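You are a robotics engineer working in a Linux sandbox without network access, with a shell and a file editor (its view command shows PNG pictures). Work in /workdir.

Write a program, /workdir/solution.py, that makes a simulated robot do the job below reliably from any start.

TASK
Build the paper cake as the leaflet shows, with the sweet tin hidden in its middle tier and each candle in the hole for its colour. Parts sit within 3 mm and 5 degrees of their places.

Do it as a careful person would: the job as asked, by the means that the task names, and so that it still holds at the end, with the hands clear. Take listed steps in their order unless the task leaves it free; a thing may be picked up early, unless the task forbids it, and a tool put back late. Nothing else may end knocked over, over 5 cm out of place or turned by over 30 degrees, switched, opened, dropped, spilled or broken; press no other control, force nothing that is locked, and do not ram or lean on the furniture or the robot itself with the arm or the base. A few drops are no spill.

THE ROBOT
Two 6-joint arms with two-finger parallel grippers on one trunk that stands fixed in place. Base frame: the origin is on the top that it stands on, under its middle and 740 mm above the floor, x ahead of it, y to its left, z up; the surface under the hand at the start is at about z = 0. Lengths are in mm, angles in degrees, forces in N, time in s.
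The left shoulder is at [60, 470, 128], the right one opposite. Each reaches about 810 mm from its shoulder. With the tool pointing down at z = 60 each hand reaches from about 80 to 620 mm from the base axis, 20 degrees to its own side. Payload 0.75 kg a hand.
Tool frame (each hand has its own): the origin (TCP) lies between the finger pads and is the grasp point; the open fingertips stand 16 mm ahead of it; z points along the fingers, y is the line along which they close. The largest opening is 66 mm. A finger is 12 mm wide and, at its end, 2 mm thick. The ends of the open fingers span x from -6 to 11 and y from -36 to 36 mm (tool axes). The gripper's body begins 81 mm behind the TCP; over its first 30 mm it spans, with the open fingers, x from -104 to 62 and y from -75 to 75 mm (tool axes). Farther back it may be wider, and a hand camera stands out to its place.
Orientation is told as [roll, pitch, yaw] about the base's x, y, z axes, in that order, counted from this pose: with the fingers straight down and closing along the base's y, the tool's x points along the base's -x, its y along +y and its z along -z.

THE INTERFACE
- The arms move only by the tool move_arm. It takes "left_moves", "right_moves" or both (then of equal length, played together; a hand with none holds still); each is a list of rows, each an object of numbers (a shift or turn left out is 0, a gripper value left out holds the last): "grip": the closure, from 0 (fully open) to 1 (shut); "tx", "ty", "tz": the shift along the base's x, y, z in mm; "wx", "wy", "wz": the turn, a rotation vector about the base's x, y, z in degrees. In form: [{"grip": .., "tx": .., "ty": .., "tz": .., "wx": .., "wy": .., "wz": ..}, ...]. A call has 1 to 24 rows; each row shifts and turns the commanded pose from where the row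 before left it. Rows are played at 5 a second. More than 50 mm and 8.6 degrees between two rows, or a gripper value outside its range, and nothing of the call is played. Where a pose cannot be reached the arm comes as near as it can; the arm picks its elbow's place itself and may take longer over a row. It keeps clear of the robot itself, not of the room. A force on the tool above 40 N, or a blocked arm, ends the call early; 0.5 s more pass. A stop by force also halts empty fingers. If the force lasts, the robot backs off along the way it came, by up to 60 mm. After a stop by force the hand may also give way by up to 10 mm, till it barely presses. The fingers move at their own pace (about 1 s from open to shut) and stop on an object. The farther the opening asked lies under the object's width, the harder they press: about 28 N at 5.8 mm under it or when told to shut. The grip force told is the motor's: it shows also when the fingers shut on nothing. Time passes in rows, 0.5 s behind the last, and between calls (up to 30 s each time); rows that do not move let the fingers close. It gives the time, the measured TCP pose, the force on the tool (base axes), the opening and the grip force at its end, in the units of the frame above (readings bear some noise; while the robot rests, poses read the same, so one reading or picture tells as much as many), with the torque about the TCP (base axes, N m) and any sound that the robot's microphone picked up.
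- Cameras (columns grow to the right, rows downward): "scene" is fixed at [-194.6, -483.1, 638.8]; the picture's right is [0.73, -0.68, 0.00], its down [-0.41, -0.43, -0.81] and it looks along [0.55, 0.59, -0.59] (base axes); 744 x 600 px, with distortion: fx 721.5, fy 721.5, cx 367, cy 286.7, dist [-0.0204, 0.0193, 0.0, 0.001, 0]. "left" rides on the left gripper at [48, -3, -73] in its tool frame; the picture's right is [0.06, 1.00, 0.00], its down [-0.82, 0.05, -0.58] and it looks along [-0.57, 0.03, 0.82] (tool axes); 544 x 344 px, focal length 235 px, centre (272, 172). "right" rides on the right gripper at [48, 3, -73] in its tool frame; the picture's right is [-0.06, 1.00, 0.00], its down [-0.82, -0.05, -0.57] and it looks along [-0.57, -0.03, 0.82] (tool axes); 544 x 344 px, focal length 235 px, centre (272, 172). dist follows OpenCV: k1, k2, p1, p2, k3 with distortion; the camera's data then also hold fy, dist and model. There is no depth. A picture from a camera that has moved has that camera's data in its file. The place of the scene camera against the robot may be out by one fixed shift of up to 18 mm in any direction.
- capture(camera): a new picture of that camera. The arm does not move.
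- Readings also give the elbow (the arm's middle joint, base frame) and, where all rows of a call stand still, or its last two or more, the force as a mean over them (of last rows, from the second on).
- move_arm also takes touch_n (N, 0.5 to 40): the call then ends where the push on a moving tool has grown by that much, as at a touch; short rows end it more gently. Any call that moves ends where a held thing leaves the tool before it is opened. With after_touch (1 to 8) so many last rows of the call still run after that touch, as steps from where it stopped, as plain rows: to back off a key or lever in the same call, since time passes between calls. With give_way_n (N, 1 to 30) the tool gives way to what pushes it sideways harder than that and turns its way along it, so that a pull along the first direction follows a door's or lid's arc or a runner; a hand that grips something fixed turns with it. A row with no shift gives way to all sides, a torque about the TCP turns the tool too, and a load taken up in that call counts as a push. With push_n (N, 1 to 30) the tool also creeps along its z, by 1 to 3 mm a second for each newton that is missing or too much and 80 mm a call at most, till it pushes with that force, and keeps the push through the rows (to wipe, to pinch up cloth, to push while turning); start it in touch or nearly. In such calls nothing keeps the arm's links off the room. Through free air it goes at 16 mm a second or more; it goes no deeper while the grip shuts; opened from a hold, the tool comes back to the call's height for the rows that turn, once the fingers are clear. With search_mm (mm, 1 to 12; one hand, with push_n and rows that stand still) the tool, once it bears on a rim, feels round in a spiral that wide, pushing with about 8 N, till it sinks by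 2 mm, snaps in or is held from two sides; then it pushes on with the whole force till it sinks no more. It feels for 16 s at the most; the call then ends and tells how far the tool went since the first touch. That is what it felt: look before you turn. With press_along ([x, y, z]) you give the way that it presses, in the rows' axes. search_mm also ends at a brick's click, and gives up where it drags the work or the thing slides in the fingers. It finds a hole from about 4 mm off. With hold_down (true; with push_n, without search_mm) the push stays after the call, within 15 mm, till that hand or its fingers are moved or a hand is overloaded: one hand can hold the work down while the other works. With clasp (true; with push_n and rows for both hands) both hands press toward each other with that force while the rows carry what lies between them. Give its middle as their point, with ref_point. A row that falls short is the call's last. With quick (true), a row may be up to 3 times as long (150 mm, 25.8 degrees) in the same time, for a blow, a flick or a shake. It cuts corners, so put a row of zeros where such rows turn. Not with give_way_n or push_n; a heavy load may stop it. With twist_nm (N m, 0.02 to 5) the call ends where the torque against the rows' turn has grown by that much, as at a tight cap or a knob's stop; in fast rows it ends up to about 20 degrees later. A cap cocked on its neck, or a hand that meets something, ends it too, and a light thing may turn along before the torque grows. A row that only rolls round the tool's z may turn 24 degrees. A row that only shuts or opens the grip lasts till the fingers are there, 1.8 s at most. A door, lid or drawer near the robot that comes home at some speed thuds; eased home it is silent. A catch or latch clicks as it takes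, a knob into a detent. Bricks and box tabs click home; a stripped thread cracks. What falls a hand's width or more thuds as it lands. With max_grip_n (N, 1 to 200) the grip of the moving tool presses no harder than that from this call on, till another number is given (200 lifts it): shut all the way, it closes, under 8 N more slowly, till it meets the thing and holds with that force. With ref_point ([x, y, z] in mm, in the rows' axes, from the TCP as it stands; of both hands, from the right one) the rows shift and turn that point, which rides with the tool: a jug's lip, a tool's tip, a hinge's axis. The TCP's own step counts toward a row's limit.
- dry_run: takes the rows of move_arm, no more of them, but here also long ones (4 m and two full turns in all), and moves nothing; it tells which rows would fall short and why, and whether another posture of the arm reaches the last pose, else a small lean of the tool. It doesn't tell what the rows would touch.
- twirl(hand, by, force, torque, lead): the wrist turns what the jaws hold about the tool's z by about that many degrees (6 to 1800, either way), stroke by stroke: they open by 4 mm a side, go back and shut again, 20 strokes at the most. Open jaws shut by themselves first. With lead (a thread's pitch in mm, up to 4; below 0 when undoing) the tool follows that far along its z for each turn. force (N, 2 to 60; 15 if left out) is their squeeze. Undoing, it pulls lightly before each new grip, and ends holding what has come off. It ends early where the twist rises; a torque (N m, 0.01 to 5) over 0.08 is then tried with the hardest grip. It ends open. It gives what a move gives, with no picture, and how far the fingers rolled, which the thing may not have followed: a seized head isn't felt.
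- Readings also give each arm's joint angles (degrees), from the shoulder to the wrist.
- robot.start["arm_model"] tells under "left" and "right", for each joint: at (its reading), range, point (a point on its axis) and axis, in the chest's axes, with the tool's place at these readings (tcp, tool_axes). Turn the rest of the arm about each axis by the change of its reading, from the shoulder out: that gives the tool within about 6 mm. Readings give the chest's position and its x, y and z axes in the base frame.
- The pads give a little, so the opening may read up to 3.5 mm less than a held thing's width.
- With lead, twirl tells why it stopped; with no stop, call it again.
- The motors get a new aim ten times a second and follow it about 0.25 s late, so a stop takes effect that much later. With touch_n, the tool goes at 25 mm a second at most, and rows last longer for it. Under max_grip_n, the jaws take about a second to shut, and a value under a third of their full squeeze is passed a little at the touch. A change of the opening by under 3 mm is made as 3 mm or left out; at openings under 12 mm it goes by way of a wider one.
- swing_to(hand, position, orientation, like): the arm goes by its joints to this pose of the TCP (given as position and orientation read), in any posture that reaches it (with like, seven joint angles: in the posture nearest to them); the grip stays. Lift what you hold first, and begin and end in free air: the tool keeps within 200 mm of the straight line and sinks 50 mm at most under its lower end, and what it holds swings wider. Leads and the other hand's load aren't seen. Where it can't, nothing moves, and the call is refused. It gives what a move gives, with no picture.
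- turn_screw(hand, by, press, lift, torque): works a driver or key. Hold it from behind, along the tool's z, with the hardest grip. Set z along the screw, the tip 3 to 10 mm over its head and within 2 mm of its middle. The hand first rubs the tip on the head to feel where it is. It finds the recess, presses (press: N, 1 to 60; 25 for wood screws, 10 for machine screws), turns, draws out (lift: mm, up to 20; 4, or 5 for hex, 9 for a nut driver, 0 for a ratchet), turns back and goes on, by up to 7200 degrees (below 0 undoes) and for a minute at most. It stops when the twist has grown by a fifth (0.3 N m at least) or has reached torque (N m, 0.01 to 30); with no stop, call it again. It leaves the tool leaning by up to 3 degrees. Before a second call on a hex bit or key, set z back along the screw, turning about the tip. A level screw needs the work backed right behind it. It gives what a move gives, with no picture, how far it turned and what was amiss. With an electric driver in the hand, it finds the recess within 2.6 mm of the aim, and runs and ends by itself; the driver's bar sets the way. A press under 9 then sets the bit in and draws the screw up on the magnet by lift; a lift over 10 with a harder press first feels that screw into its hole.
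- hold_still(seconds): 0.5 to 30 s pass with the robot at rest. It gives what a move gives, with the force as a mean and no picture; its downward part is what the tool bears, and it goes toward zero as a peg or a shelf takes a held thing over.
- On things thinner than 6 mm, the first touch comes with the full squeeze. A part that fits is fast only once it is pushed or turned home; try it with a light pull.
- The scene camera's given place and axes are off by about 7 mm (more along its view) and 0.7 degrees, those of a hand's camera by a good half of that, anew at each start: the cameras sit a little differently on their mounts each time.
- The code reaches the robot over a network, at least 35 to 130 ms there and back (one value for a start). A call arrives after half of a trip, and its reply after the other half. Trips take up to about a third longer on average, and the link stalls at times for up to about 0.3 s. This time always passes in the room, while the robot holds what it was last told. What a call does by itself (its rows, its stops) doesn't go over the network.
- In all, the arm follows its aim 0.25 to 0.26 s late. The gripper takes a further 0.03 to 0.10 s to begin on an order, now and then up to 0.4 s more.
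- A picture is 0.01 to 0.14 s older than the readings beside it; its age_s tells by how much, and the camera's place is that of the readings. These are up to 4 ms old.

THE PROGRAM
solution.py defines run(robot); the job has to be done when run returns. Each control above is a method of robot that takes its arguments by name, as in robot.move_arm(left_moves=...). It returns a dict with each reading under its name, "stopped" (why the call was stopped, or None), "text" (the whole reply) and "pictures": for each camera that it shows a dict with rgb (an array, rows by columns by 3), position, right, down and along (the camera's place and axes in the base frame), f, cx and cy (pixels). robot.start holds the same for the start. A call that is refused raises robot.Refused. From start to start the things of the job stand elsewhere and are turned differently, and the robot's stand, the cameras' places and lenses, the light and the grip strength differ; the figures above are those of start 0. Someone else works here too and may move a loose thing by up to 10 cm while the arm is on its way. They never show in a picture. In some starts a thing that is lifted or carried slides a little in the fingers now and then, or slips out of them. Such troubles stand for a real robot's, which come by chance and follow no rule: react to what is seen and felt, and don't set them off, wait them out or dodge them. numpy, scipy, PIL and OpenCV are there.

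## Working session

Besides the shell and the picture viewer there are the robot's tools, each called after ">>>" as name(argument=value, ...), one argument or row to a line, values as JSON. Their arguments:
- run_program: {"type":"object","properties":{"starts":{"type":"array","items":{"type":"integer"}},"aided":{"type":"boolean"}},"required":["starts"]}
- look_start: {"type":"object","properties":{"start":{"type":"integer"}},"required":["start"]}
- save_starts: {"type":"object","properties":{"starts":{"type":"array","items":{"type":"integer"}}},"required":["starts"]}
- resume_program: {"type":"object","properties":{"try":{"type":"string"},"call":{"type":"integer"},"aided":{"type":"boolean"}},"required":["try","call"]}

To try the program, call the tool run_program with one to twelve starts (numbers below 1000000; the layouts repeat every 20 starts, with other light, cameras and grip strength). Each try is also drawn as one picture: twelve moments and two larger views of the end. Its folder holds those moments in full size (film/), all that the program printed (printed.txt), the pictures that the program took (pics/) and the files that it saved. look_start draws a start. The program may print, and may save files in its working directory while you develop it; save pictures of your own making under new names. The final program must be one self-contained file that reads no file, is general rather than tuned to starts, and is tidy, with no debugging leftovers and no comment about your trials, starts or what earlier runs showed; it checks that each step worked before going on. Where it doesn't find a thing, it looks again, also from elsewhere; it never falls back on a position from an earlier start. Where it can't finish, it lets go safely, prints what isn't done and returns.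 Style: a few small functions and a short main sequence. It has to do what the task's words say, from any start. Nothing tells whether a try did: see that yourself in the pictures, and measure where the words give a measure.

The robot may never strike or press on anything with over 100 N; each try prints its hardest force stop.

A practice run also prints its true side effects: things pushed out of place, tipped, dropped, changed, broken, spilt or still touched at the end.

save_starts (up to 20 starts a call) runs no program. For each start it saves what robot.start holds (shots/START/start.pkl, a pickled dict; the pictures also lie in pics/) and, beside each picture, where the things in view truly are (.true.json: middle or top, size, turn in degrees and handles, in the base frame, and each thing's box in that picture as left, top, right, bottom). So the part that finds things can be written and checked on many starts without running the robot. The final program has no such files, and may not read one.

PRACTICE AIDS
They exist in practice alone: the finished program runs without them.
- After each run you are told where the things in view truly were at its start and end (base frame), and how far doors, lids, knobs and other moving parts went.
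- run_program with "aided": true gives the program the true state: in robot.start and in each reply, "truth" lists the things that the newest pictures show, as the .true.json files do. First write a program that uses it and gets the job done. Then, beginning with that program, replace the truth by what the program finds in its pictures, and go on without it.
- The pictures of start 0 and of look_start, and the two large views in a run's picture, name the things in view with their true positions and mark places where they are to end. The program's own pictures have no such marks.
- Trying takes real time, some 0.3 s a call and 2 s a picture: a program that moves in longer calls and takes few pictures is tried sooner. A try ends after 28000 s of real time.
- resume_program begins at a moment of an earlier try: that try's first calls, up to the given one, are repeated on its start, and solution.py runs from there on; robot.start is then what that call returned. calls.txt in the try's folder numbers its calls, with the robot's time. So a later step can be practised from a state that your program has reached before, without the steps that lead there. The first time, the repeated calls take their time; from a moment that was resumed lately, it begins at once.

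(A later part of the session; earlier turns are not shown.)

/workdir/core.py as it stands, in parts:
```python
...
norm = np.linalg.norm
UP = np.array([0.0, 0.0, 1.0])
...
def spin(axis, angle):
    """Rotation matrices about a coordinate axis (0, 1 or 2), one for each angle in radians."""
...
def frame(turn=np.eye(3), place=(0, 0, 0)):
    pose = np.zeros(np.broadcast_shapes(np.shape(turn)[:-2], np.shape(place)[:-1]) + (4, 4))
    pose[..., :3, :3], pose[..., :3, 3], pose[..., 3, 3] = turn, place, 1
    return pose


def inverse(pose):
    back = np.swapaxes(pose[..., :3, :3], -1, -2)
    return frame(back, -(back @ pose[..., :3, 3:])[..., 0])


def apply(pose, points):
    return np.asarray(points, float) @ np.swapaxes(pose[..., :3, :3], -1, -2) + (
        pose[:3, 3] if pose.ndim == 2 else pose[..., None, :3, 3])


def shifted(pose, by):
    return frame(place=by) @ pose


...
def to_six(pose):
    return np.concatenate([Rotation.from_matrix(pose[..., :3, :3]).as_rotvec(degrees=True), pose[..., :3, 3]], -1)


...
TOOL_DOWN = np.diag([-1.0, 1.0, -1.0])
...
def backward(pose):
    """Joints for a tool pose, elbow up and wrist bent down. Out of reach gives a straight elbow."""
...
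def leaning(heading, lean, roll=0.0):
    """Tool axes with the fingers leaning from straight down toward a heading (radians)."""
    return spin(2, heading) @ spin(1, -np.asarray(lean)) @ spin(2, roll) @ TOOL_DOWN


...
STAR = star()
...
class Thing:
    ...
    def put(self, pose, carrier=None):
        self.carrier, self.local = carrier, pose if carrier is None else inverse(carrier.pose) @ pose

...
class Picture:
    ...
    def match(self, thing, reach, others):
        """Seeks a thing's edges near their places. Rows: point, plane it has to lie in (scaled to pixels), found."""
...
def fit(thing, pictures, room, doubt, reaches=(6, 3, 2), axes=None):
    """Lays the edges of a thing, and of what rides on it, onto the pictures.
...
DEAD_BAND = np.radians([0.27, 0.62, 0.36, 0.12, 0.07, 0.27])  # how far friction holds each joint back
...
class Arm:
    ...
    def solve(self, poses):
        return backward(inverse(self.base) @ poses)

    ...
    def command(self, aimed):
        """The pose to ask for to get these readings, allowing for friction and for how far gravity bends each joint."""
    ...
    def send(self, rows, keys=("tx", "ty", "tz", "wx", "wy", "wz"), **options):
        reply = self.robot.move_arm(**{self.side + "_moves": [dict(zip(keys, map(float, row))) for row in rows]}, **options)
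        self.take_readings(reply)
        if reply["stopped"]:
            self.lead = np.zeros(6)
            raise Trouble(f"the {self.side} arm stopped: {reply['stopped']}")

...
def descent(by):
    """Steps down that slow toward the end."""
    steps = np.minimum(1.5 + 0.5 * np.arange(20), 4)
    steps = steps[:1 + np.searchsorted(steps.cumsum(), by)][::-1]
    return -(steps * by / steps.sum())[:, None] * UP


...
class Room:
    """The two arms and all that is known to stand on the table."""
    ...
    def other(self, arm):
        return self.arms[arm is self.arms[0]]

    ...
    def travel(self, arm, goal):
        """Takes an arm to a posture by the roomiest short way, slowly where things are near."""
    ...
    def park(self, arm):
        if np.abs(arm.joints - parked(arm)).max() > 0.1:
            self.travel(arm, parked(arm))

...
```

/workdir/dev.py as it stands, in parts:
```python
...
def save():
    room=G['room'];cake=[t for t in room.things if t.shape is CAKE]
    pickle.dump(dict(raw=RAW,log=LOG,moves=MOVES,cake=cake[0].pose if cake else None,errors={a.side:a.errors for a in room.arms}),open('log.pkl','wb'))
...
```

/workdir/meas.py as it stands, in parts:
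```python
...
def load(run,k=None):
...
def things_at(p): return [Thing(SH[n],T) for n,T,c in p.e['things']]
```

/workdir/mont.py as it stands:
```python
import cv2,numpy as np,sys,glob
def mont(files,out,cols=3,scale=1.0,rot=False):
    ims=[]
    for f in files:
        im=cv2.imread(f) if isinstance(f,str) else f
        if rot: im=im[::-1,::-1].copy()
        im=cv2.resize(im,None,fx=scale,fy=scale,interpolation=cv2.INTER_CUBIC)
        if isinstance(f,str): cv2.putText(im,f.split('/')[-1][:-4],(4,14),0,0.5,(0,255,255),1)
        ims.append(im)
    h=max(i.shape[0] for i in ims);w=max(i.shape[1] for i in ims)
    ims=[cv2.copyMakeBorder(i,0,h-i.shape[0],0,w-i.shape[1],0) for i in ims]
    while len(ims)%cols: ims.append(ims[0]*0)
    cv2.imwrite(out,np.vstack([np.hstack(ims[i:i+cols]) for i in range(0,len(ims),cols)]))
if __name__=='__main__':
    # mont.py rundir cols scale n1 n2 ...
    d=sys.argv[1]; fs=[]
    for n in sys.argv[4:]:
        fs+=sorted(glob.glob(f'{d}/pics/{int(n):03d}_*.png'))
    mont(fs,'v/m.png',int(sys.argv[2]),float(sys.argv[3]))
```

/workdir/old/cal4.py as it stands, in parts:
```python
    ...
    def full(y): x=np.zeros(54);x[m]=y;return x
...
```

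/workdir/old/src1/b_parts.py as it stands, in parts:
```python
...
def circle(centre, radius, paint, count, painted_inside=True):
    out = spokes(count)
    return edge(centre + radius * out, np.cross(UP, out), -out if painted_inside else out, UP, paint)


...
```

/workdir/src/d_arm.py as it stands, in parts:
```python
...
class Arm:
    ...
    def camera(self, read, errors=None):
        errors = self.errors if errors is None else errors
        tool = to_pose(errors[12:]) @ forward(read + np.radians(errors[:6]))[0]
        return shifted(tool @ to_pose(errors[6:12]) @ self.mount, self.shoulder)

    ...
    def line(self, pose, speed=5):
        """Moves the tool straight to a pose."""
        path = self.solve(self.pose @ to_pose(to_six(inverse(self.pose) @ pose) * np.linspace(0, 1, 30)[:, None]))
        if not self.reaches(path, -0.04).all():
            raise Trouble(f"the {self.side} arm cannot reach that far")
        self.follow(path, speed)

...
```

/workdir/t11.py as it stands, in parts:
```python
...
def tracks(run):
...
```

```bash
cd /workdir; export OMP_NUM_THREADS=1 OPENBLAS_NUM_THREADS=1; cat > t16.py <<'E'
from t11 import *
import cv2
T,d=tracks(sys.argv[1]);side=sys.argv[2];a=d['moves'][0][0];print(d['moves'])
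L=[e for e in T[side] if e['n']>=a-1]
c=np.degrees([backward(shifted(e['P'][-1],[0,0,8])) for e in L]);q=np.degrees([backward(e['read']) for e in L])
ja=np.array([e['ja'] for e in L])[:,[0,1,3,4,5,6]];sg=np.sign([np.corrcoef(q[:,i],ja[:,i])[0,1] for i in range(6)]);ja=ja*sg;ja+=(q-ja).mean(0)
im=np.full((900,1400,3),255,np.uint8);x=np.linspace(40,1380,len(L))
for j in range(6):
    y0=75+150*j;cv2.line(im,(40,y0),(1380,y0),(200,200,200));cv2.putText(im,str(j),(5,y0),0,.6,(0,0,0))
    for v,col,s in((c[:,j]-c[:,j].mean(),(0,160,0),18),(c[:,j]-q[:,j]-(c-q)[:,j].mean(),(0,0,255),100),(c[:,j]-ja[:,j]-(c-q)[:,j].mean(),(255,0,0),100)):
        p=np.c_[x,y0-s*v].astype(np.int32);cv2.polylines(im,[p],False,col,1,cv2.LINE_AA)
        for u in p: cv2.circle(im,tuple(map(int,u)),2,col,-1)
for n,_ in d['moves']: cv2.line(im,(int(x[n-a]),0),(int(x[n-a]),900),(160,160,160))
cv2.imwrite('v/m.png',im)
E
python3 t16.py 017_start0 left
```

```text
[(3, -1), (27, 1), (51, -4), (59, 4), (67, -12), (70, 12), (73, 'wy'), (85, 'wy')]
```

View /workdir/v/m.png

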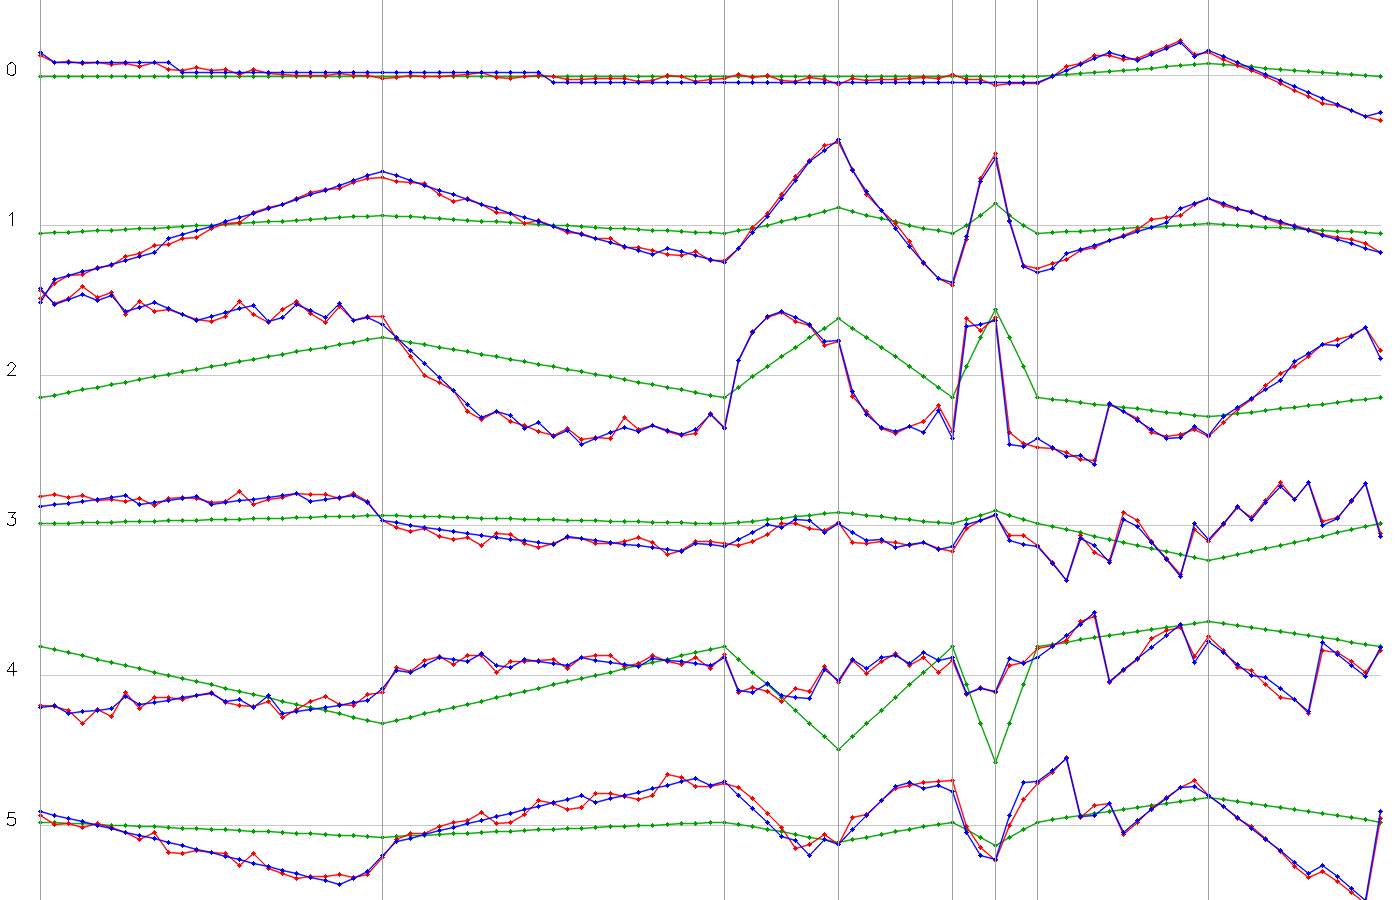

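```bash
cd /workdir; export OMP_NUM_THREADS=1 OPENBLAS_NUM_THREADS=1
cat > exp.py <<'E'
import sys,pickle; sys.path.insert(0,'/workdir')
from core import *
import dev
def play(self,path,dither):
    aimed=self.read;poses=[self.command(aimed)]
    path=np.vstack([path]+[path[-1:]]*(1+(len(path)+1)%2))-np.radians(self.errors[:6])
    for k,target in enumerate(path):
        moves=np.abs(target-aimed)>1e-4
        self.lead=np.where(moves,np.sign(target-aimed)*DEAD_BAND,self.lead);aimed=np.where(moves,target,aimed)
        poses.append(self.command(aimed)@frame(spin(2,-np.sign(self.lead[5])*np.radians(dither)*((k+1)%2))))
    poses=np.array(poses)
    self.send(np.c_[np.diff(poses[:,:3,3],axis=0),to_six(poses[1:]@inverse(poses[:-1]))[:,:3]])
def run(robot):
    f=open('out.txt','w');room=Room(robot);room.floor=60
    for arm,place,lean,head in ((room.arms[0],[330,100,150],0,0),(room.arms[0],[360,76,130],27,-20),(room.arms[1],[330,-30,160],30,0),(room.arms[1],[360,30,130],41,-40)):
        room.park(room.other(arm))
        place=np.array(place,float);h=np.arctan2(*(place-arm.shoulder)[1::-1]);T=frame(leaning(h+np.radians(head),np.radians(lean)),place)
        tip=T[:3,:3].T@[0,0,-45]
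        for dither in (0,1.3,2.4):
            room.travel(arm,arm.solve(shifted(T,40*UP)));arm.line(T,5)
            q=arm.solve(T);goal=apply(T,tip);E=[];W=[]
            up=arm.solve(shifted(T,5*UP));s=np.where(q-up>0,1,-1);s[0]=1
            back=q-s*np.maximum(np.abs(q-up),np.radians(.15))
            for k in range(8):
                play(arm,np.array([back,back,*np.linspace(back,q,4)[1:]]),dither)
                E.append(apply(arm.pose,tip)-goal)
                if k>4:
                    p=apply(arm.pose,tip);play(arm,arm.solve(shifted(arm.pose,np.outer([-1.5,-3],UP))),dither);W.append(apply(arm.pose,tip)-p)
            p=apply(arm.pose,tip);play(arm,arm.solve(shifted(arm.pose,np.outer(np.linspace(-3,-30,10),UP))),dither)
            print(arm.side,lean,head,dither,'\n',np.array(E).T.round(1),'\n wander',np.array(W).round(1).tolist(),'long',apply(arm.pose,tip)-p,file=f,flush=True)
    dev.save()
E
```

```text
(no output)
```

>>> run_program(
  starts=[0],
  aided=true,
)

```text
start 0: the program ran to its end; ended at 341 s after 171 calls; force stops 0; side effects: none; picture: runs/018_start0/film.png
truly, at the start (base frame, mm): paper cake base middle [400.0, 44.0, 34.0], turned -95.0 degrees; middle tier drum middle [430.0, 247.0, 29.0], turned -95.0 degrees; sweet tin middle [418.0, 389.0, 17.0], turned 56.0 degrees; tier lid middle [296.0, 258.0, 20.0], turned -95.0 degrees; top tier middle [307.0, 374.0, 27.0], turned -95.0 degrees; star topper middle [445.0, -308.0, 45.0], turned -91.0 degrees; red paper candle middle [447.0, -200.0, 46.0], turned -91.0 degrees; orange paper candle middle [361.0, -252.0, 46.0], turned -91.0 degrees; yellow paper candle middle [363.0, -144.0, 46.0], turned -91.0 degrees; green paper candle middle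 [446.0, -254.0, 46.0], turned -91.0 degrees; blue paper candle middle [360.0, -306.0, 46.0], turned -91.0 degrees; purple paper candle middle [448.0, -146.0, 46.0], turned -91.0 degrees; pink paper candle middle [362.0, -198.0, 46.0], turned -91.0 degrees; paper rose middle [189.0, -86.0, 12.0], turned -24.0 degrees; paper rose middle [251.0, -151.0, 21.0], turned -65.0 degrees; paper rose middle [332.0, -314.0, 20.0], turned -19.0 degrees
truly, at the end (base frame, mm): paper cake base middle [400.0, 44.0, 34.0], turned -95.0 degrees; middle tier drum middle [430.0, 247.0, 29.0], turned -95.0 degrees; sweet tin middle [418.0, 389.0, 17.0], turned 56.0 degrees; tier lid middle [296.0, 258.0, 20.0], turned -95.0 degrees; top tier middle [307.0, 374.0, 27.0], turned -95.0 degrees; star topper middle [445.0, -308.0, 45.0], turned -91.0 degrees; orange paper candle middle [361.0, -252.0, 46.0], turned -91.0 degrees; yellow paper candle middle [363.0, -144.0, 46.0], turned -91.0 degrees; green paper candle middle [446.0, -254.0, 46.0], turned -91.0 degrees; blue paper candle middle [360.0, -306.0, 46.0], turned -91.0 degrees; purple paper candle middle [448.0, -146.0, 46.0], turned -91.0 degrees; pink paper candle middle [362.0, -198.0, 46.0], turned -91.0 degrees; paper rose middle [189.0, -86.0, 12.0], turned -24.0 degrees; paper rose middle [251.0, -151.0, 21.0], turned -65.0 degrees; paper rose middle [181.0, -201.0, 12.0], turned -64.0 degrees; candle tray middle [362.0, -225.0, 11.0], turned -91.0 degrees
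```

```bash
cd /workdir; cat runs/018_start0/out.txt | sed 's/  */ /g'
```

```text
left 0 0 0 
 [[-0.1 1.5 -1.7 0.1 -0.1 0.2 0.6 0.2]
 [-0. 1.2 -1.2 0.3 -0.6 -0.1 0.7 -1. ]
 [-0.1 0. -0.3 -0.2 1. -0.3 0.1 0.4]] 
 wander [[0.4, 0.5, -2.7], [-0.1, 0.2, -3.3], [-0.6, 0.3, -3.1]] long [ 0.35 0.44 -29.4 ]
left 0 0 1.3 
 [[-0.2 -0.6 0.5 -0.7 0.5 -0.1 0.7 1.1]
 [-0.5 0.9 -0.5 0.2 -0.7 0.4 -0.1 -0.4]
 [-0.7 -1.8 0.7 -0.4 1.5 0. 1. 0.6]] 
 wander [[0.5, 0.6, -4.9], [-1.5, 0.9, -4.0], [-1.1, 0.6, -3.4]] long [ 1.39 -0.85 -28.7 ]
left 0 0 2.4 
 [[-0.3 -0.3 0.1 0.7 -0.4 -0.1 -0.4 0.4]
 [-0.3 -0. 0.5 -0. -0.1 -0.2 -0.8 -0.3]
 [ 1.2 0.9 -0.5 -0.6 1.4 0.3 1.8 2.1]] 
 wander [[0.3, 0.3, -5.0], [0.2, 0.7, -4.9], [0.3, 0.3, -5.4]] long [ -0.41 0.32 -27. ]
left 27 -20 0 
 [[ 1.3 -1.8 0.2 1. -0.7 1.2 -1.9 0.7]
 [ 0.6 -1.2 0.5 0.2 0.3 1.8 -1.1 -0. ]
 [-1. 0.8 -1.3 0.8 -0.4 -1.2 -0.5 -0.2]] 
 wander [[0.6, -0.6, -1.3], [-0.4, 0.8, -3.7], [0.7, -0.3, -2.5]] long [ -0.17 0.18 -29.5 ]
left 27 -20 1.3 
 [[-0.2 0.6 -0.9 -0.1 0.4 0.7 -0.1 -0.7]
 [-0.4 -0.3 0.7 0.1 0.3 -0.5 -0.2 -1.1]
 [-1.4 -0.1 0.8 -0.9 0.2 0.5 -0.1 0.4]] 
 wander [[0.4, 0.9, -3.4], [0.4, 1.0, -3.2], [0.4, 0.6, -3.8]] long [ -0.95 -0.35 -29.5 ]
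left 27 -20 2.4 
 [[-1. -0.5 -0. 1.1 -0.4 -0.4 0.9 -0.5]
 [-1.3 0.1 0.2 0.2 0.2 -0.3 0.2 -1.6]
 [-0.7 -0.2 0. -0.1 0.7 -0.1 1.1 1.3]] 
 wander [[-0.0, 0.4, -4.3], [0.1, 1.1, -4.2], [-0.6, -0.1, -3.9]] long [ 1.33 0.44 -29.6 ]
right 30 0 0 
 [[ 1.1 0.5 -1.3 1. -0.2 -1.5 1. -0.2]
 [-1.3 -0.1 0.4 -0.5 0.4 0.5 -0.7 0. ]
 [ 0.7 -0.9 -1.7 2.3 0. -0.1 -0.4 -0.2]] 
 wander [[0.2, 0.4, -3.2], [-0.3, -0.2, -2.8], [-0.2, 0.3, -2.7]] long [ -0.24 0.13 -29.9 ]
right 30 0 1.3 
 [[-0.1 -1.1 1. -0.7 0.6 0.2 -0.4 -1.3]
 [ 0.4 -0.5 0.8 -0.6 0.3 -0.7 -1. 1.4]
 [ 0. -1.6 0.7 -0.7 0.6 -1.3 -0.7 0.1]] 
 wander [[0.2, 0.7, -2.5], [-0.0, 0.5, -2.0], [0.3, -1.7, -5.8]] long [ 0.22 0.76 -27.7 ]
right 30 0 2.4 
 [[ 0.3 -0.7 -0. 0.9 -0.8 0.1 1.1 -0.3]
 [-0.9 0.9 -0.5 0. 0.5 -0.6 0.7 0.4]
 [-1.8 -0.1 0.1 0.1 -0.2 -0.3 1.8 1.5]] 
 wander [[-1.4, -0.7, -4.6], [-0.0, 0.0, -4.1], [0.0, -0.5, -4.8]] long [ -0.9 0.33 -28.3 ]
right 41 -40 0 
 [[-1.2 0.4 -0.2 1.1 -0.1 -0.8 0.8 -0.1]
 [-0.9 0. 0.8 -0.7 0.2 -0. -0.9 -0.3]
 [-2. 0. -0.1 -0.2 0. 0.4 -0.7 -1. ]] 
 wander [[-0.0, 0.5, -2.1], [0.5, 0.4, -2.5], [-0.4, 0.1, -2.0]] long [ 0.1 0.4 -30.4]
right 41 -40 1.3 
 [[ 1.2 0. -0.7 0. 0.5 0.6 -0.4 -0.2]
 [-0.9 0.4 -0.3 0.2 -1.3 1.1 -0.8 0. ]
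 [-2.4 -0.2 0.1 0.6 -0.7 1.2 -1.8 -0.5]] 
 wander [[-0.4, 0.8, -2.8], [-0.4, 0.0, -1.9], [-0.1, -0.2, -3.1]] long [ 0.27 1.88 -27.8 ]
right 41 -40 2.4 
 [[ 0.5 0.1 -0.5 -0.5 -0.1 0.8 0. -0.3]
 [-0.4 0.2 0.1 -0.1 -0.8 0.9 1.2 0.2]
 [-1.2 0.3 -1.5 -0.5 0.6 -0.1 0. -0.4]] 
 wander [[-0.5, -1.4, -3.1], [0.1, -0.2, -2.4], [0.0, -0.1, -3.1]] long [ -0.28 0.64 -29.3 ]
```

```bash
cd /workdir; export OMP_NUM_THREADS=1 OPENBLAS_NUM_THREADS=1; cat > t17.py <<'E'
from t11 import *
T,d=tracks('017_start0');L=[e for e in T['left'] if e['n']>=72]
q0=None
for e in L:
    q=np.degrees(backward(e['read']));c=np.degrees(backward(shifted(e['P'][-1],[0,0,8])))
    if q0 is None: q0,c0,R0=q,c,e['read']
    eu=Rotation.from_matrix(e['P'][-1][:3,:3]@TOOL_DOWN.T).as_euler('xyz',degrees=True)
    print(e['n'],(q-q0).round(1),(c-c0).round(1),to_six(e['read']@inverse(R0))[:3].round(1),(e['read'][:3,3]-R0[:3,3]).round(1))
print(d['raw'][80][2]['text'])
E
python3 t17.py | sed 's/  */ /g; s/-0\. /0 /g; s/\([0-9]\)\. /\1 /g'
```

```text
72 [0 0 0 0 0 0.] [0 0 0 0 0 0.] [0 0 0.] [0 0 0.]
73 [0 0 -0.1 0 0.1 0 ] [ 0.1 0 -0.1 -0.2 0.1 0.1] [0 0 0.] [ 0 -0.1 0.4]
74 [0 0 -0.1 0 0.1 0 ] [ 0.1 0.1 -0.2 -0.3 0.2 0.2] [0 0 0.] [-0.2 -0.3 0.7]
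75 [0 0 -0.1 -0.6 0.1 0.7] [ 0.2 0.1 -0.3 -0.5 0.3 0.4] [-0.2 0.3 -0.5] [-1.5 -1.4 0.9]
76 [0 0 -0.2 -0.6 0.1 0.7] [ 0.2 0.2 -0.4 -0.7 0.5 0.5] [-0.2 0.3 -0.5] [-1.5 -1.6 1.2]
77 [ 0 -0.1 -0.9 -0.7 0.9 0.8] [ 0.3 0.2 -0.4 -0.9 0.6 0.6] [-0.2 0.4 -0.4] [-1 -1.6 4.6]
78 [ 0.1 -0.1 -0.9 -1.4 0.9 1.2] [ 0.4 0.3 -0.5 -1 0.7 0.7] [-0.4 0.8 -0.6] [-2 -2.2 4.5]
79 [ 0.2 -0.1 -0.9 -1.4 0.9 1.2] [ 0.4 0.3 -0.6 -1.2 0.8 0.8] [-0.5 0.9 -0.5] [-1.9 -2.2 4.7]
80 [ 0.2 -0.1 -0.9 -1.4 0.8 1.2] [ 0.5 0.4 -0.7 -1.4 0.9 0.9] [-0.6 0.8 -0.5] [-1.8 -2.2 4.9]
81 [ 0.2 -0.1 -0.9 -1.4 0.8 1.2] [ 0.5 0.4 -0.8 -1.5 1 1 ] [-0.6 0.8 -0.5] [-1.7 -2.3 5 ]
82 [ 0.2 -0.1 -1 -1.4 0.9 1.2] [ 0.6 0.4 -0.9 -1.7 1.1 1.1] [-0.6 0.8 -0.5] [-1.6 -2.5 5.4]
83 [ 0.4 -0.1 -1.2 -2 1.3 1.2] [ 0.7 0.5 -1 -1.9 1.3 1.3] [-0.7 1.4 -0.2] [-2.3 -1.8 6.1]
84 [ 0.4 -0.2 -1.2 -2.1 1.2 1.5] [ 0.7 0.5 -1.1 -2 1.4 1.4] [-0.8 1.3 -0.4] [-1.9 -2 6.4]
85 [ 0.4 -0.1 -1.2 -2.1 1.3 1.5] [ 0.7 0.5 -1 -1.9 1.3 1.3] [-0.8 1.3 -0.4] [-1.8 -2.1 6.5]
86 [ 0.4 -0.1 -1.3 -2.1 1.3 1.5] [ 0.6 0.4 -0.9 -1.7 1.1 1.1] [-0.8 1.3 -0.4] [-1.8 -2.1 6.8]
87 [ 0.4 -0.2 -1.3 -1.8 1.2 1.5] [ 0.5 0.4 -0.8 -1.5 1 1 ] [-0.7 1.1 -0.4] [-1 -2 7.2]
88 [ 0.4 -0.1 -1.3 -1.8 1.3 1.5] [ 0.5 0.4 -0.7 -1.4 0.9 0.9] [-0.7 1.1 -0.4] [-0.9 -2.1 7.3]
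89 [ 0.4 -0.1 -1.4 -1.8 1.3 1.5] [ 0.4 0.3 -0.6 -1.2 0.8 0.8] [-0.7 1.1 -0.4] [-0.8 -2.1 7.4]
90 [ 0.4 -0.2 -1.3 -1.5 1.2 1.5] [ 0.4 0.3 -0.5 -1 0.7 0.7] [-0.6 0.7 -0.5] [ 0.2 -1.7 7.7]
91 [ 0.4 -0.2 -1.4 -1.5 1.2 1.5] [ 0.3 0.2 -0.4 -0.9 0.6 0.6] [-0.6 0.7 -0.5] [ 0.2 -1.7 7.8]
92 [ 0.4 -0.2 -1.4 -0.9 0.5 1.3] [ 0.2 0.2 -0.4 -0.7 0.5 0.5] [-1 -0.1 -0.6] [ 3 -3 9.]
93 [ 0.4 -0.2 -1.3 -0.8 0.4 1.3] [ 0.2 0.1 -0.3 -0.5 0.3 0.4] [-1 -0.2 -0.6] [ 3.1 -3.1 9 ]
94 [ 0.4 -0.2 -1.3 -0.8 0.4 1.3] [ 0.1 0.1 -0.2 -0.3 0.2 0.2] [-1 -0.2 -0.6] [ 3 -3 8.9]
95 [ 0.4 -0.2 -1.3 -0.8 0.4 1.3] [ 0.1 0 -0.1 -0.2 0.1 0.1] [-1 -0.2 -0.6] [ 3 -3 8.9]
96 [ 0.4 -0.2 -1 -0.1 0 0.3] [ 0 0 0 0 0 0.] [-0.9 -0.6 0.1] [ 4.3 -1.9 7.2]
time_s: 70.4
left_position: [328.7, 101.8, 164.9]
left_orientation: [0.2, -18.9, -36.8]
left_contact_force: [-0.8, -0.6, -0.7]
left_torque: [0.09, 0.06, 0.06]
left_opening: 65.9
left_grip_force: 0.0
left_joint angles: [56.7, 8.2, 0.0, 93.9, -7.5, 60.5, 22.6]
left_elbow: [116.0, 385.1, 416.9]
right_position: [309.0, -400.7, 267.3]
right_orientation: [0.0, -0.1, 22.9]
right_contact_force: [0.8, 0.6, 0.4]
right_torque: [-0.01, -0.01, -0.02]
right_opening: 65.9
right_grip_force: 0.2
right_joint angles: [15.6, -18.7, 0.0, 101.8, 0.0, 96.8, -7.4]
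right_elbow: [21.9, -481.1, 430.9]
left joints allow a turn about the tool's z of: [190.0, -150.0]
chest position: [0.1, 0.0, 127.9]
chest axes: [[1.0, 0.0, 0.0], [0.0, 1.0, 0.0], [0.0, 0.0, 1.0]]
```

```bash
cd /workdir; export OMP_NUM_THREADS=1 OPENBLAS_NUM_THREADS=1
cat > exp.py <<'E'
import sys,pickle; sys.path.insert(0,'/workdir')
from core import *
import dev
def run(robot):
    f=open('out.txt','w');room=Room(robot);room.floor=60
    for arm,place,lean,head in ((room.arms[0],[330,100,150],0,0),(room.arms[0],[360,76,130],27,-20),(room.arms[1],[330,-30,160],30,0),(room.arms[1],[360,30,130],41,-40)):
        room.park(room.other(arm))
        place=np.array(place,float);h=np.arctan2(*(place-arm.shoulder)[1::-1]);T=frame(leaning(h+np.radians(head),np.radians(lean)),place)
        tip=T[:3,:3].T@[0,0,-45];out=spin(2,h)[:,0];tan=spin(2,h)[:,1];B=np.array([out,tan,UP])
        G=(arm.solve(shifted(T,np.eye(3)))-arm.solve(T)).T[:3]
        print(arm.side,lean,head,'deg/10mm down',np.degrees(-10*G[:,2]).round(2),file=f)
        for name,H,k_,gain in (('V5',8,2.6,.7),('V5s',5,2.6,.7),('V5 fixed',8,2.6,0)):
            room.travel(arm,arm.solve(shifted(T,40*UP)));arm.line(T,5)
            goal=apply(T,tip);E=[];W=[]
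            s=np.where(G[:,2]>0,-1,1);s[0]=1
            d=np.linalg.solve(G,-s*np.maximum(k_*DEAD_BAND[:3]-np.abs(H*G[:,2]),0));w=0;e=np.zeros(3)
            for k in range(11):
                rows=[(H+w)*UP+d-(1 if k==1 else gain)*e,0*UP,-.6*d,-.4*d,*descent(H)]
                arm.send(np.vstack([rows,np.zeros((1,3))]));e=apply(arm.pose,tip)-goal;E.append(B@e);w=0
                if k>7:
                    p=apply(arm.pose,tip);arm.send([-1.5*UP]*2+[0*UP]);W.append(B@(apply(arm.pose,tip)-p));w=3
            print(name,(B@d).round(),'\n',np.array(E).T.round(1),'\n wander',np.array(W).round(1).tolist(),file=f,flush=True)
    dev.save()
E
```

```text
(no output)
```

>>> run_program(
  starts=[0],
  aided=true,
)

```text
start 0: the program ran to its end; ended at 428 s after 195 calls; force stops 0; side effects: none; picture: runs/019_start0/film.png
truly, at the start (base frame, mm): paper cake base middle [400.0, 44.0, 34.0], turned -95.0 degrees; middle tier drum middle [430.0, 247.0, 29.0], turned -95.0 degrees; sweet tin middle [418.0, 389.0, 17.0], turned 56.0 degrees; tier lid middle [296.0, 258.0, 20.0], turned -95.0 degrees; top tier middle [307.0, 374.0, 27.0], turned -95.0 degrees; star topper middle [445.0, -308.0, 45.0], turned -91.0 degrees; red paper candle middle [447.0, -200.0, 46.0], turned -91.0 degrees; orange paper candle middle [361.0, -252.0, 46.0], turned -91.0 degrees; yellow paper candle middle [363.0, -144.0, 46.0], turned -91.0 degrees; green paper candle middle [446.0, -254.0, 46.0], turned -91.0 degrees; blue paper candle middle [360.0, -306.0, 46.0], turned -91.0 degrees; purple paper candle middle [448.0, -146.0, 46.0], turned -91.0 degrees; pink paper candle middle [362.0, -198.0, 46.0], turned -91.0 degrees; paper rose middle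 [189.0, -86.0, 12.0], turned -24.0 degrees; paper rose middle [251.0, -151.0, 21.0], turned -65.0 degrees; paper rose middle [332.0, -314.0, 20.0], turned -19.0 degrees
truly, at the end (base frame, mm): paper cake base middle [400.0, 44.0, 34.0], turned -95.0 degrees; middle tier drum middle [430.0, 247.0, 29.0], turned -95.0 degrees; sweet tin middle [418.0, 389.0, 17.0], turned 56.0 degrees; tier lid middle [296.0, 258.0, 20.0], turned -95.0 degrees; top tier middle [307.0, 374.0, 27.0], turned -95.0 degrees; star topper middle [445.0, -308.0, 45.0], turned -91.0 degrees; orange paper candle middle [361.0, -252.0, 46.0], turned -91.0 degrees; yellow paper candle middle [363.0, -144.0, 46.0], turned -91.0 degrees; purple paper candle middle [448.0, -146.0, 46.0], turned -91.0 degrees; pink paper candle middle [362.0, -198.0, 46.0], turned -91.0 degrees; paper rose middle [189.0, -86.0, 12.0], turned -24.0 degrees; paper rose middle [251.0, -151.0, 21.0], turned -65.0 degrees; paper rose middle [181.0, -201.0, 12.0], turned -64.0 degrees; candle tray middle [362.0, -225.0, 11.0], turned -91.0 degrees; paper cake leaflet middle [640.0, 48.0, 133.0], turned -92.0 degrees; tier tray middle [366.0, 304.0, 8.0], turned -95.0 degrees
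```

```bash
cd /workdir; cat runs/019_start0/out.txt | sed 's/  */ /g; s/-0\. /0 /g; s/\([0-9]\)\. /\1 /g'
```

```text
left 0 0 deg/10mm down [0 0.26 1.53]
V5 [-5 -6 11.] 
 [[-0.1 0.5 -0.4 0.1 0.1 0.1 -0.2 0 0.5 -0.1 0.3]
 [-0.3 -0.2 -0.4 -0.3 0 0 0.6 0.4 0.3 0 0.1]
 [ 1.6 -0.1 -0.1 0.1 0.1 -0.1 -0.5 1.2 -0.3 0 0.1]] 
 wander [[0.1, 0.0, -2.8], [0.1, 0.2, -2.4], [0.1, 0.1, -2.5]]
V5s [-6 -6 13.] 
 [[ 1 0 0.2 0 -0.1 0 -0.1 -0.3 0 -0.5 0.3]
 [ 0.6 -0.3 -0.1 0 -0.1 0 0.2 0.1 0.2 -0.4 0.2]
 [ 2.4 0.4 -0.3 0.3 -0.1 0 -0.6 0.3 0.1 -0.3 -0.1]] 
 wander [[-0.2, 0.1, -2.9], [0.2, 0.1, -2.5], [0.3, 0.0, -2.7]]
V5 fixed [-5 -6 11.] 
 [[ 1.5 -1.1 -0.2 -0.4 -0.3 -0.8 -0.5 -0.2 -0.8 -0.5 -0.1]
 [-3.8 0.4 0.5 0.3 0.4 0.5 0.4 0.4 0.3 0.3 0.5]
 [-0.2 -0.7 0 0.3 0.8 1.2 0.7 0.6 -0.3 0.7 0.7]] 
 wander [[0.0, 0.2, -2.0], [0.6, 0.0, -3.3], [0.0, 0.0, -3.0]]
left 27 -20 deg/10mm down [0 0.61 1.13]
V5 [-3 -5 8.] 
 [[ 0.4 -0.1 -0.2 0.6 0.2 0 -0.7 0 0.5 0.1 0 ]
 [-4.5 -0.1 -0.1 0.2 0.1 -0.2 0.1 0.2 0.1 -0.2 0.3]
 [ 0.2 0.2 0.8 -0.3 0.2 0 -0.6 0.3 -0.4 0 0.6]] 
 wander [[0.4, 0.1, -2.9], [0.2, 0.2, -2.3], [0.8, 0.0, -2.5]]
V5s [-3 -5 11.] 
 [[ 1.8 0.2 -1 -0.4 0 -0.4 0.8 0.4 0 -0.9 0.6]
 [-1.1 -0.1 -0.1 0 0.1 0.2 0.4 0.5 -0.6 -0.6 -0.1]
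 [ 3.8 -0.1 -0.2 -1.5 0 -0.1 0.5 0.4 0.2 -1 0.5]] 
 wander [[0.0, -0.1, -2.8], [0.8, 0.4, -2.1], [0.6, 0.0, -2.8]]
V5 fixed [-3 -5 8.] 
 [[ 2 0.4 0.1 -0.1 0.1 -0.1 -0.5 -0.2 -0.4 -0.3 -0.6]
 [-3 -0.7 -0.6 -0.6 -0.5 -0.5 -0.4 -0.2 0 -0.3 -0.1]
 [ 3.4 -0.2 -0.1 -0.1 -0.3 -0.3 -0.4 -0.6 -0.6 -0.2 -0.3]] 
 wander [[0.2, -0.2, -2.9], [-0.6, 0.2, -3.7], [0.5, 0.1, -3.0]]
right 30 0 deg/10mm down [0 0.46 1.31]
V5 [-4 -5 9.] 
 [[ 1.6 -0.5 -0.1 0.5 0.3 -0.6 0.3 0.6 0 0.3 -0.7]
 [-3.9 -0.3 -0.2 0.3 0.3 0.2 0 0 -0.1 -0.6 0 ]
 [ 2 -0.3 0.2 0.3 0.3 0.1 -0.2 -0.5 0.6 0.3 -0.6]] 
 wander [[-0.1, 0.1, -3.3], [0.0, 0.5, -3.0], [0.6, 0.1, -2.4]]
V5s [-5 -5 11.] 
 [[ 0.5 -0.2 -0.1 0.6 -0.4 -0.4 -0.9 1.4 0.5 -0.1 -0.7]
 [-5.5 0.3 0.2 0.5 0 -0.2 0.2 0.3 0.4 0.4 -0.8]
 [ 1.7 0.1 -0.1 -0.6 0.2 -0.2 -0.8 0.8 0.4 0.7 -1.1]] 
 wander [[0.1, 0.1, -2.7], [-0.1, 0.0, -3.8], [1.1, 0.4, -2.1]]
V5 fixed [-4 -5 9.] 
 [[ 0.9 0.4 0.4 -0.2 0.2 0.6 0.6 0.1 0.3 0.2 0.1]
 [-3.8 0.8 0.8 0.8 0.3 0.1 0.2 0.3 0.4 0.5 0.8]
 [ 2.4 0.5 0.5 0 0.2 -0.1 0.3 -0.1 1.3 0.3 0.6]] 
 wander [[0.1, -0.1, -3.6], [-0.4, 0.1, -3.5], [0.1, 0.2, -4.5]]
right 41 -40 deg/10mm down [0 0.54 1.07]
V5 [-2 -6 11.] 
 [[ 0.7 0.4 -0.1 0 -0.4 0 0.8 0.3 -0.4 -0.4 0 ]
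 [-4.8 0.6 -0.1 0 -0.1 -0.1 -0.5 -0.2 -0.2 0.1 0.8]
 [ 1.8 0.4 -0.5 -0.3 -0.4 0.6 1.3 0.1 -1.2 0.3 -0.5]] 
 wander [[0.4, 0.3, -1.6], [0.6, 0.4, -2.7], [0.6, 0.1, -1.3]]
V5s [-2 -6 14.] 
 [[ 1.6 -0.5 0 -0.5 -0.6 0.6 0.4 -0.2 0.3 -0.1 -0.5]
 [-1.6 -0.7 -0.3 -0.3 0 -0.1 -0.1 0.5 0.5 0.6 -1 ]
 [ 3.9 -0.8 0.3 -0.7 -0.6 1.5 0.3 -1 -0.4 0.4 -1.3]] 
 wander [[-0.7, 0.2, -2.5], [0.3, 0.2, -2.4], [0.4, 0.2, -0.6]]
V5 fixed [-2 -6 11.] 
 [[ 1.5 0.7 0.2 0.3 0.2 -0.2 -0.1 -0.2 -0.5 -0.3 -0.4]
 [-1.1 0.2 0.1 0.3 0.5 -0.3 0.1 0.1 -0.1 0.5 -0.2]
 [ 4.7 -0.4 -1.2 -1.1 -0.7 -0.4 -0.8 -0.8 -1.1 -1.4 -0.6]] 
 wander [[0.8, 0.4, -1.8], [0.3, 0.2, -1.8], [0.3, 0.5, -2.0]]
```

```bash
cd /workdir; export OMP_NUM_THREADS=1 OPENBLAS_NUM_THREADS=1
cat > t18.py <<'E'
from meas import *
import re,collections
R=collections.defaultdict(list)
for run in sys.argv[2:]:
    d,A,P=load('runs/'+run)
    for l in open(f'runs/{run}/notes.txt'):
        m=re.match(r'\[\d+ #(\d+)\] examine (.*?) c[-\d].*mid\[(.*?)\]',l)
        if not m or not re.search(sys.argv[1],m[2]): continue
        n=int(m[1]);ps=P[n-2:n+1];T=things_at(P[n+1]) if n+1<len(P) else None
        if not T: continue
        mid=np.array(m[3].split(),float);th=min((t for t in T if t.shape.name==m[2]),key=lambda t:norm(t.middle-mid))
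        if norm(th.middle-mid)>1: continue
        f=fit(th,ps,T,[2]*6,(3,2,2));th.put(f.pose)
        for p in ps:
            rows=p.match(th,3,[o for o in T if o.shape is not STAR or th.shape is not STAR]);loc=apply(inverse(th.pose),rows[:,:3])
            res=-((rows[:,:3]*rows[:,3:6]).sum(1)-rows[:,6])*norm(rows[:,:3]-p.camera[:3,3],axis=1)/p.focal
            for x,r,g in zip(loc,res,rows[:,7]):
                rr=round(norm(x[:2]),1);z=round(x[2],1);ring_=(np.abs(th.shape.edges[:,:3]-x).max(1)<.01).any()
                key=(th.shape.name.split()[-1],)+(('face',) if th.shape is STAR and rr>3.2 or th.shape is STAR and z>33 else (rr,z if ring_ else 'side'))
                R[key].append(r if g else np.nan)
for k in sorted(R,key=str):
    v=np.array(R[k]);g=v[~np.isnan(v)]
    if len(g): print(k,len(v),f'found {len(g)/len(v):.2f} out {np.median(g):+.2f} mad {np.median(np.abs(g-np.median(g))):.2f}')
E
python3 t18.py . 016_start0 016_start4 011_start0 011_start4
```

```text
('candle', np.float64(5.9), 'side') 945 found 0.82 out -0.26 mad 0.22
('candle', np.float64(5.9), np.float64(0.0)) 69 found 0.72 out -0.98 mad 0.59
('candle', np.float64(5.9), np.float64(62.0)) 407 found 0.76 out +0.03 mad 0.18
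('drum', np.float64(44.0), np.float64(42.0)) 862 found 1.00 out +0.10 mad 0.13
('drum', np.float64(47.0), 'side') 297 found 0.47 out +0.60 mad 0.18
('drum', np.float64(47.0), np.float64(2.5)) 245 found 0.96 out -0.09 mad 0.28
('drum', np.float64(47.3), np.float64(42.0)) 846 found 0.98 out +0.07 mad 0.15
('lid', np.float64(16.3), np.float64(24.2)) 432 found 0.94 out -0.02 mad 0.30
('lid', np.float64(49.2), np.float64(10.0)) 852 found 0.99 out +0.04 mad 0.23
('star', 'face') 2582 found 0.66 out +0.19 mad 0.36
('star', np.float64(2.9), 'side') 499 found 0.89 out -0.01 mad 0.26
('tier', np.float64(27.0), 'side') 272 found 0.57 out +0.26 mad 0.23
('tier', np.float64(27.0), np.float64(2.8)) 226 found 0.98 out -0.02 mad 0.31
('tier', np.float64(27.1), np.float64(38.0)) 720 found 0.98 out -0.00 mad 0.17
('tier', np.float64(3.1), np.float64(38.0)) 216 found 1.00 out +0.21 mad 0.16
('tin', np.float64(21.0), np.float64(1.3)) 13 found 1.00 out -0.01 mad 0.04
('tin', np.float64(21.7), np.float64(17.9)) 1344 found 0.89 out -0.00 mad 0.20
```

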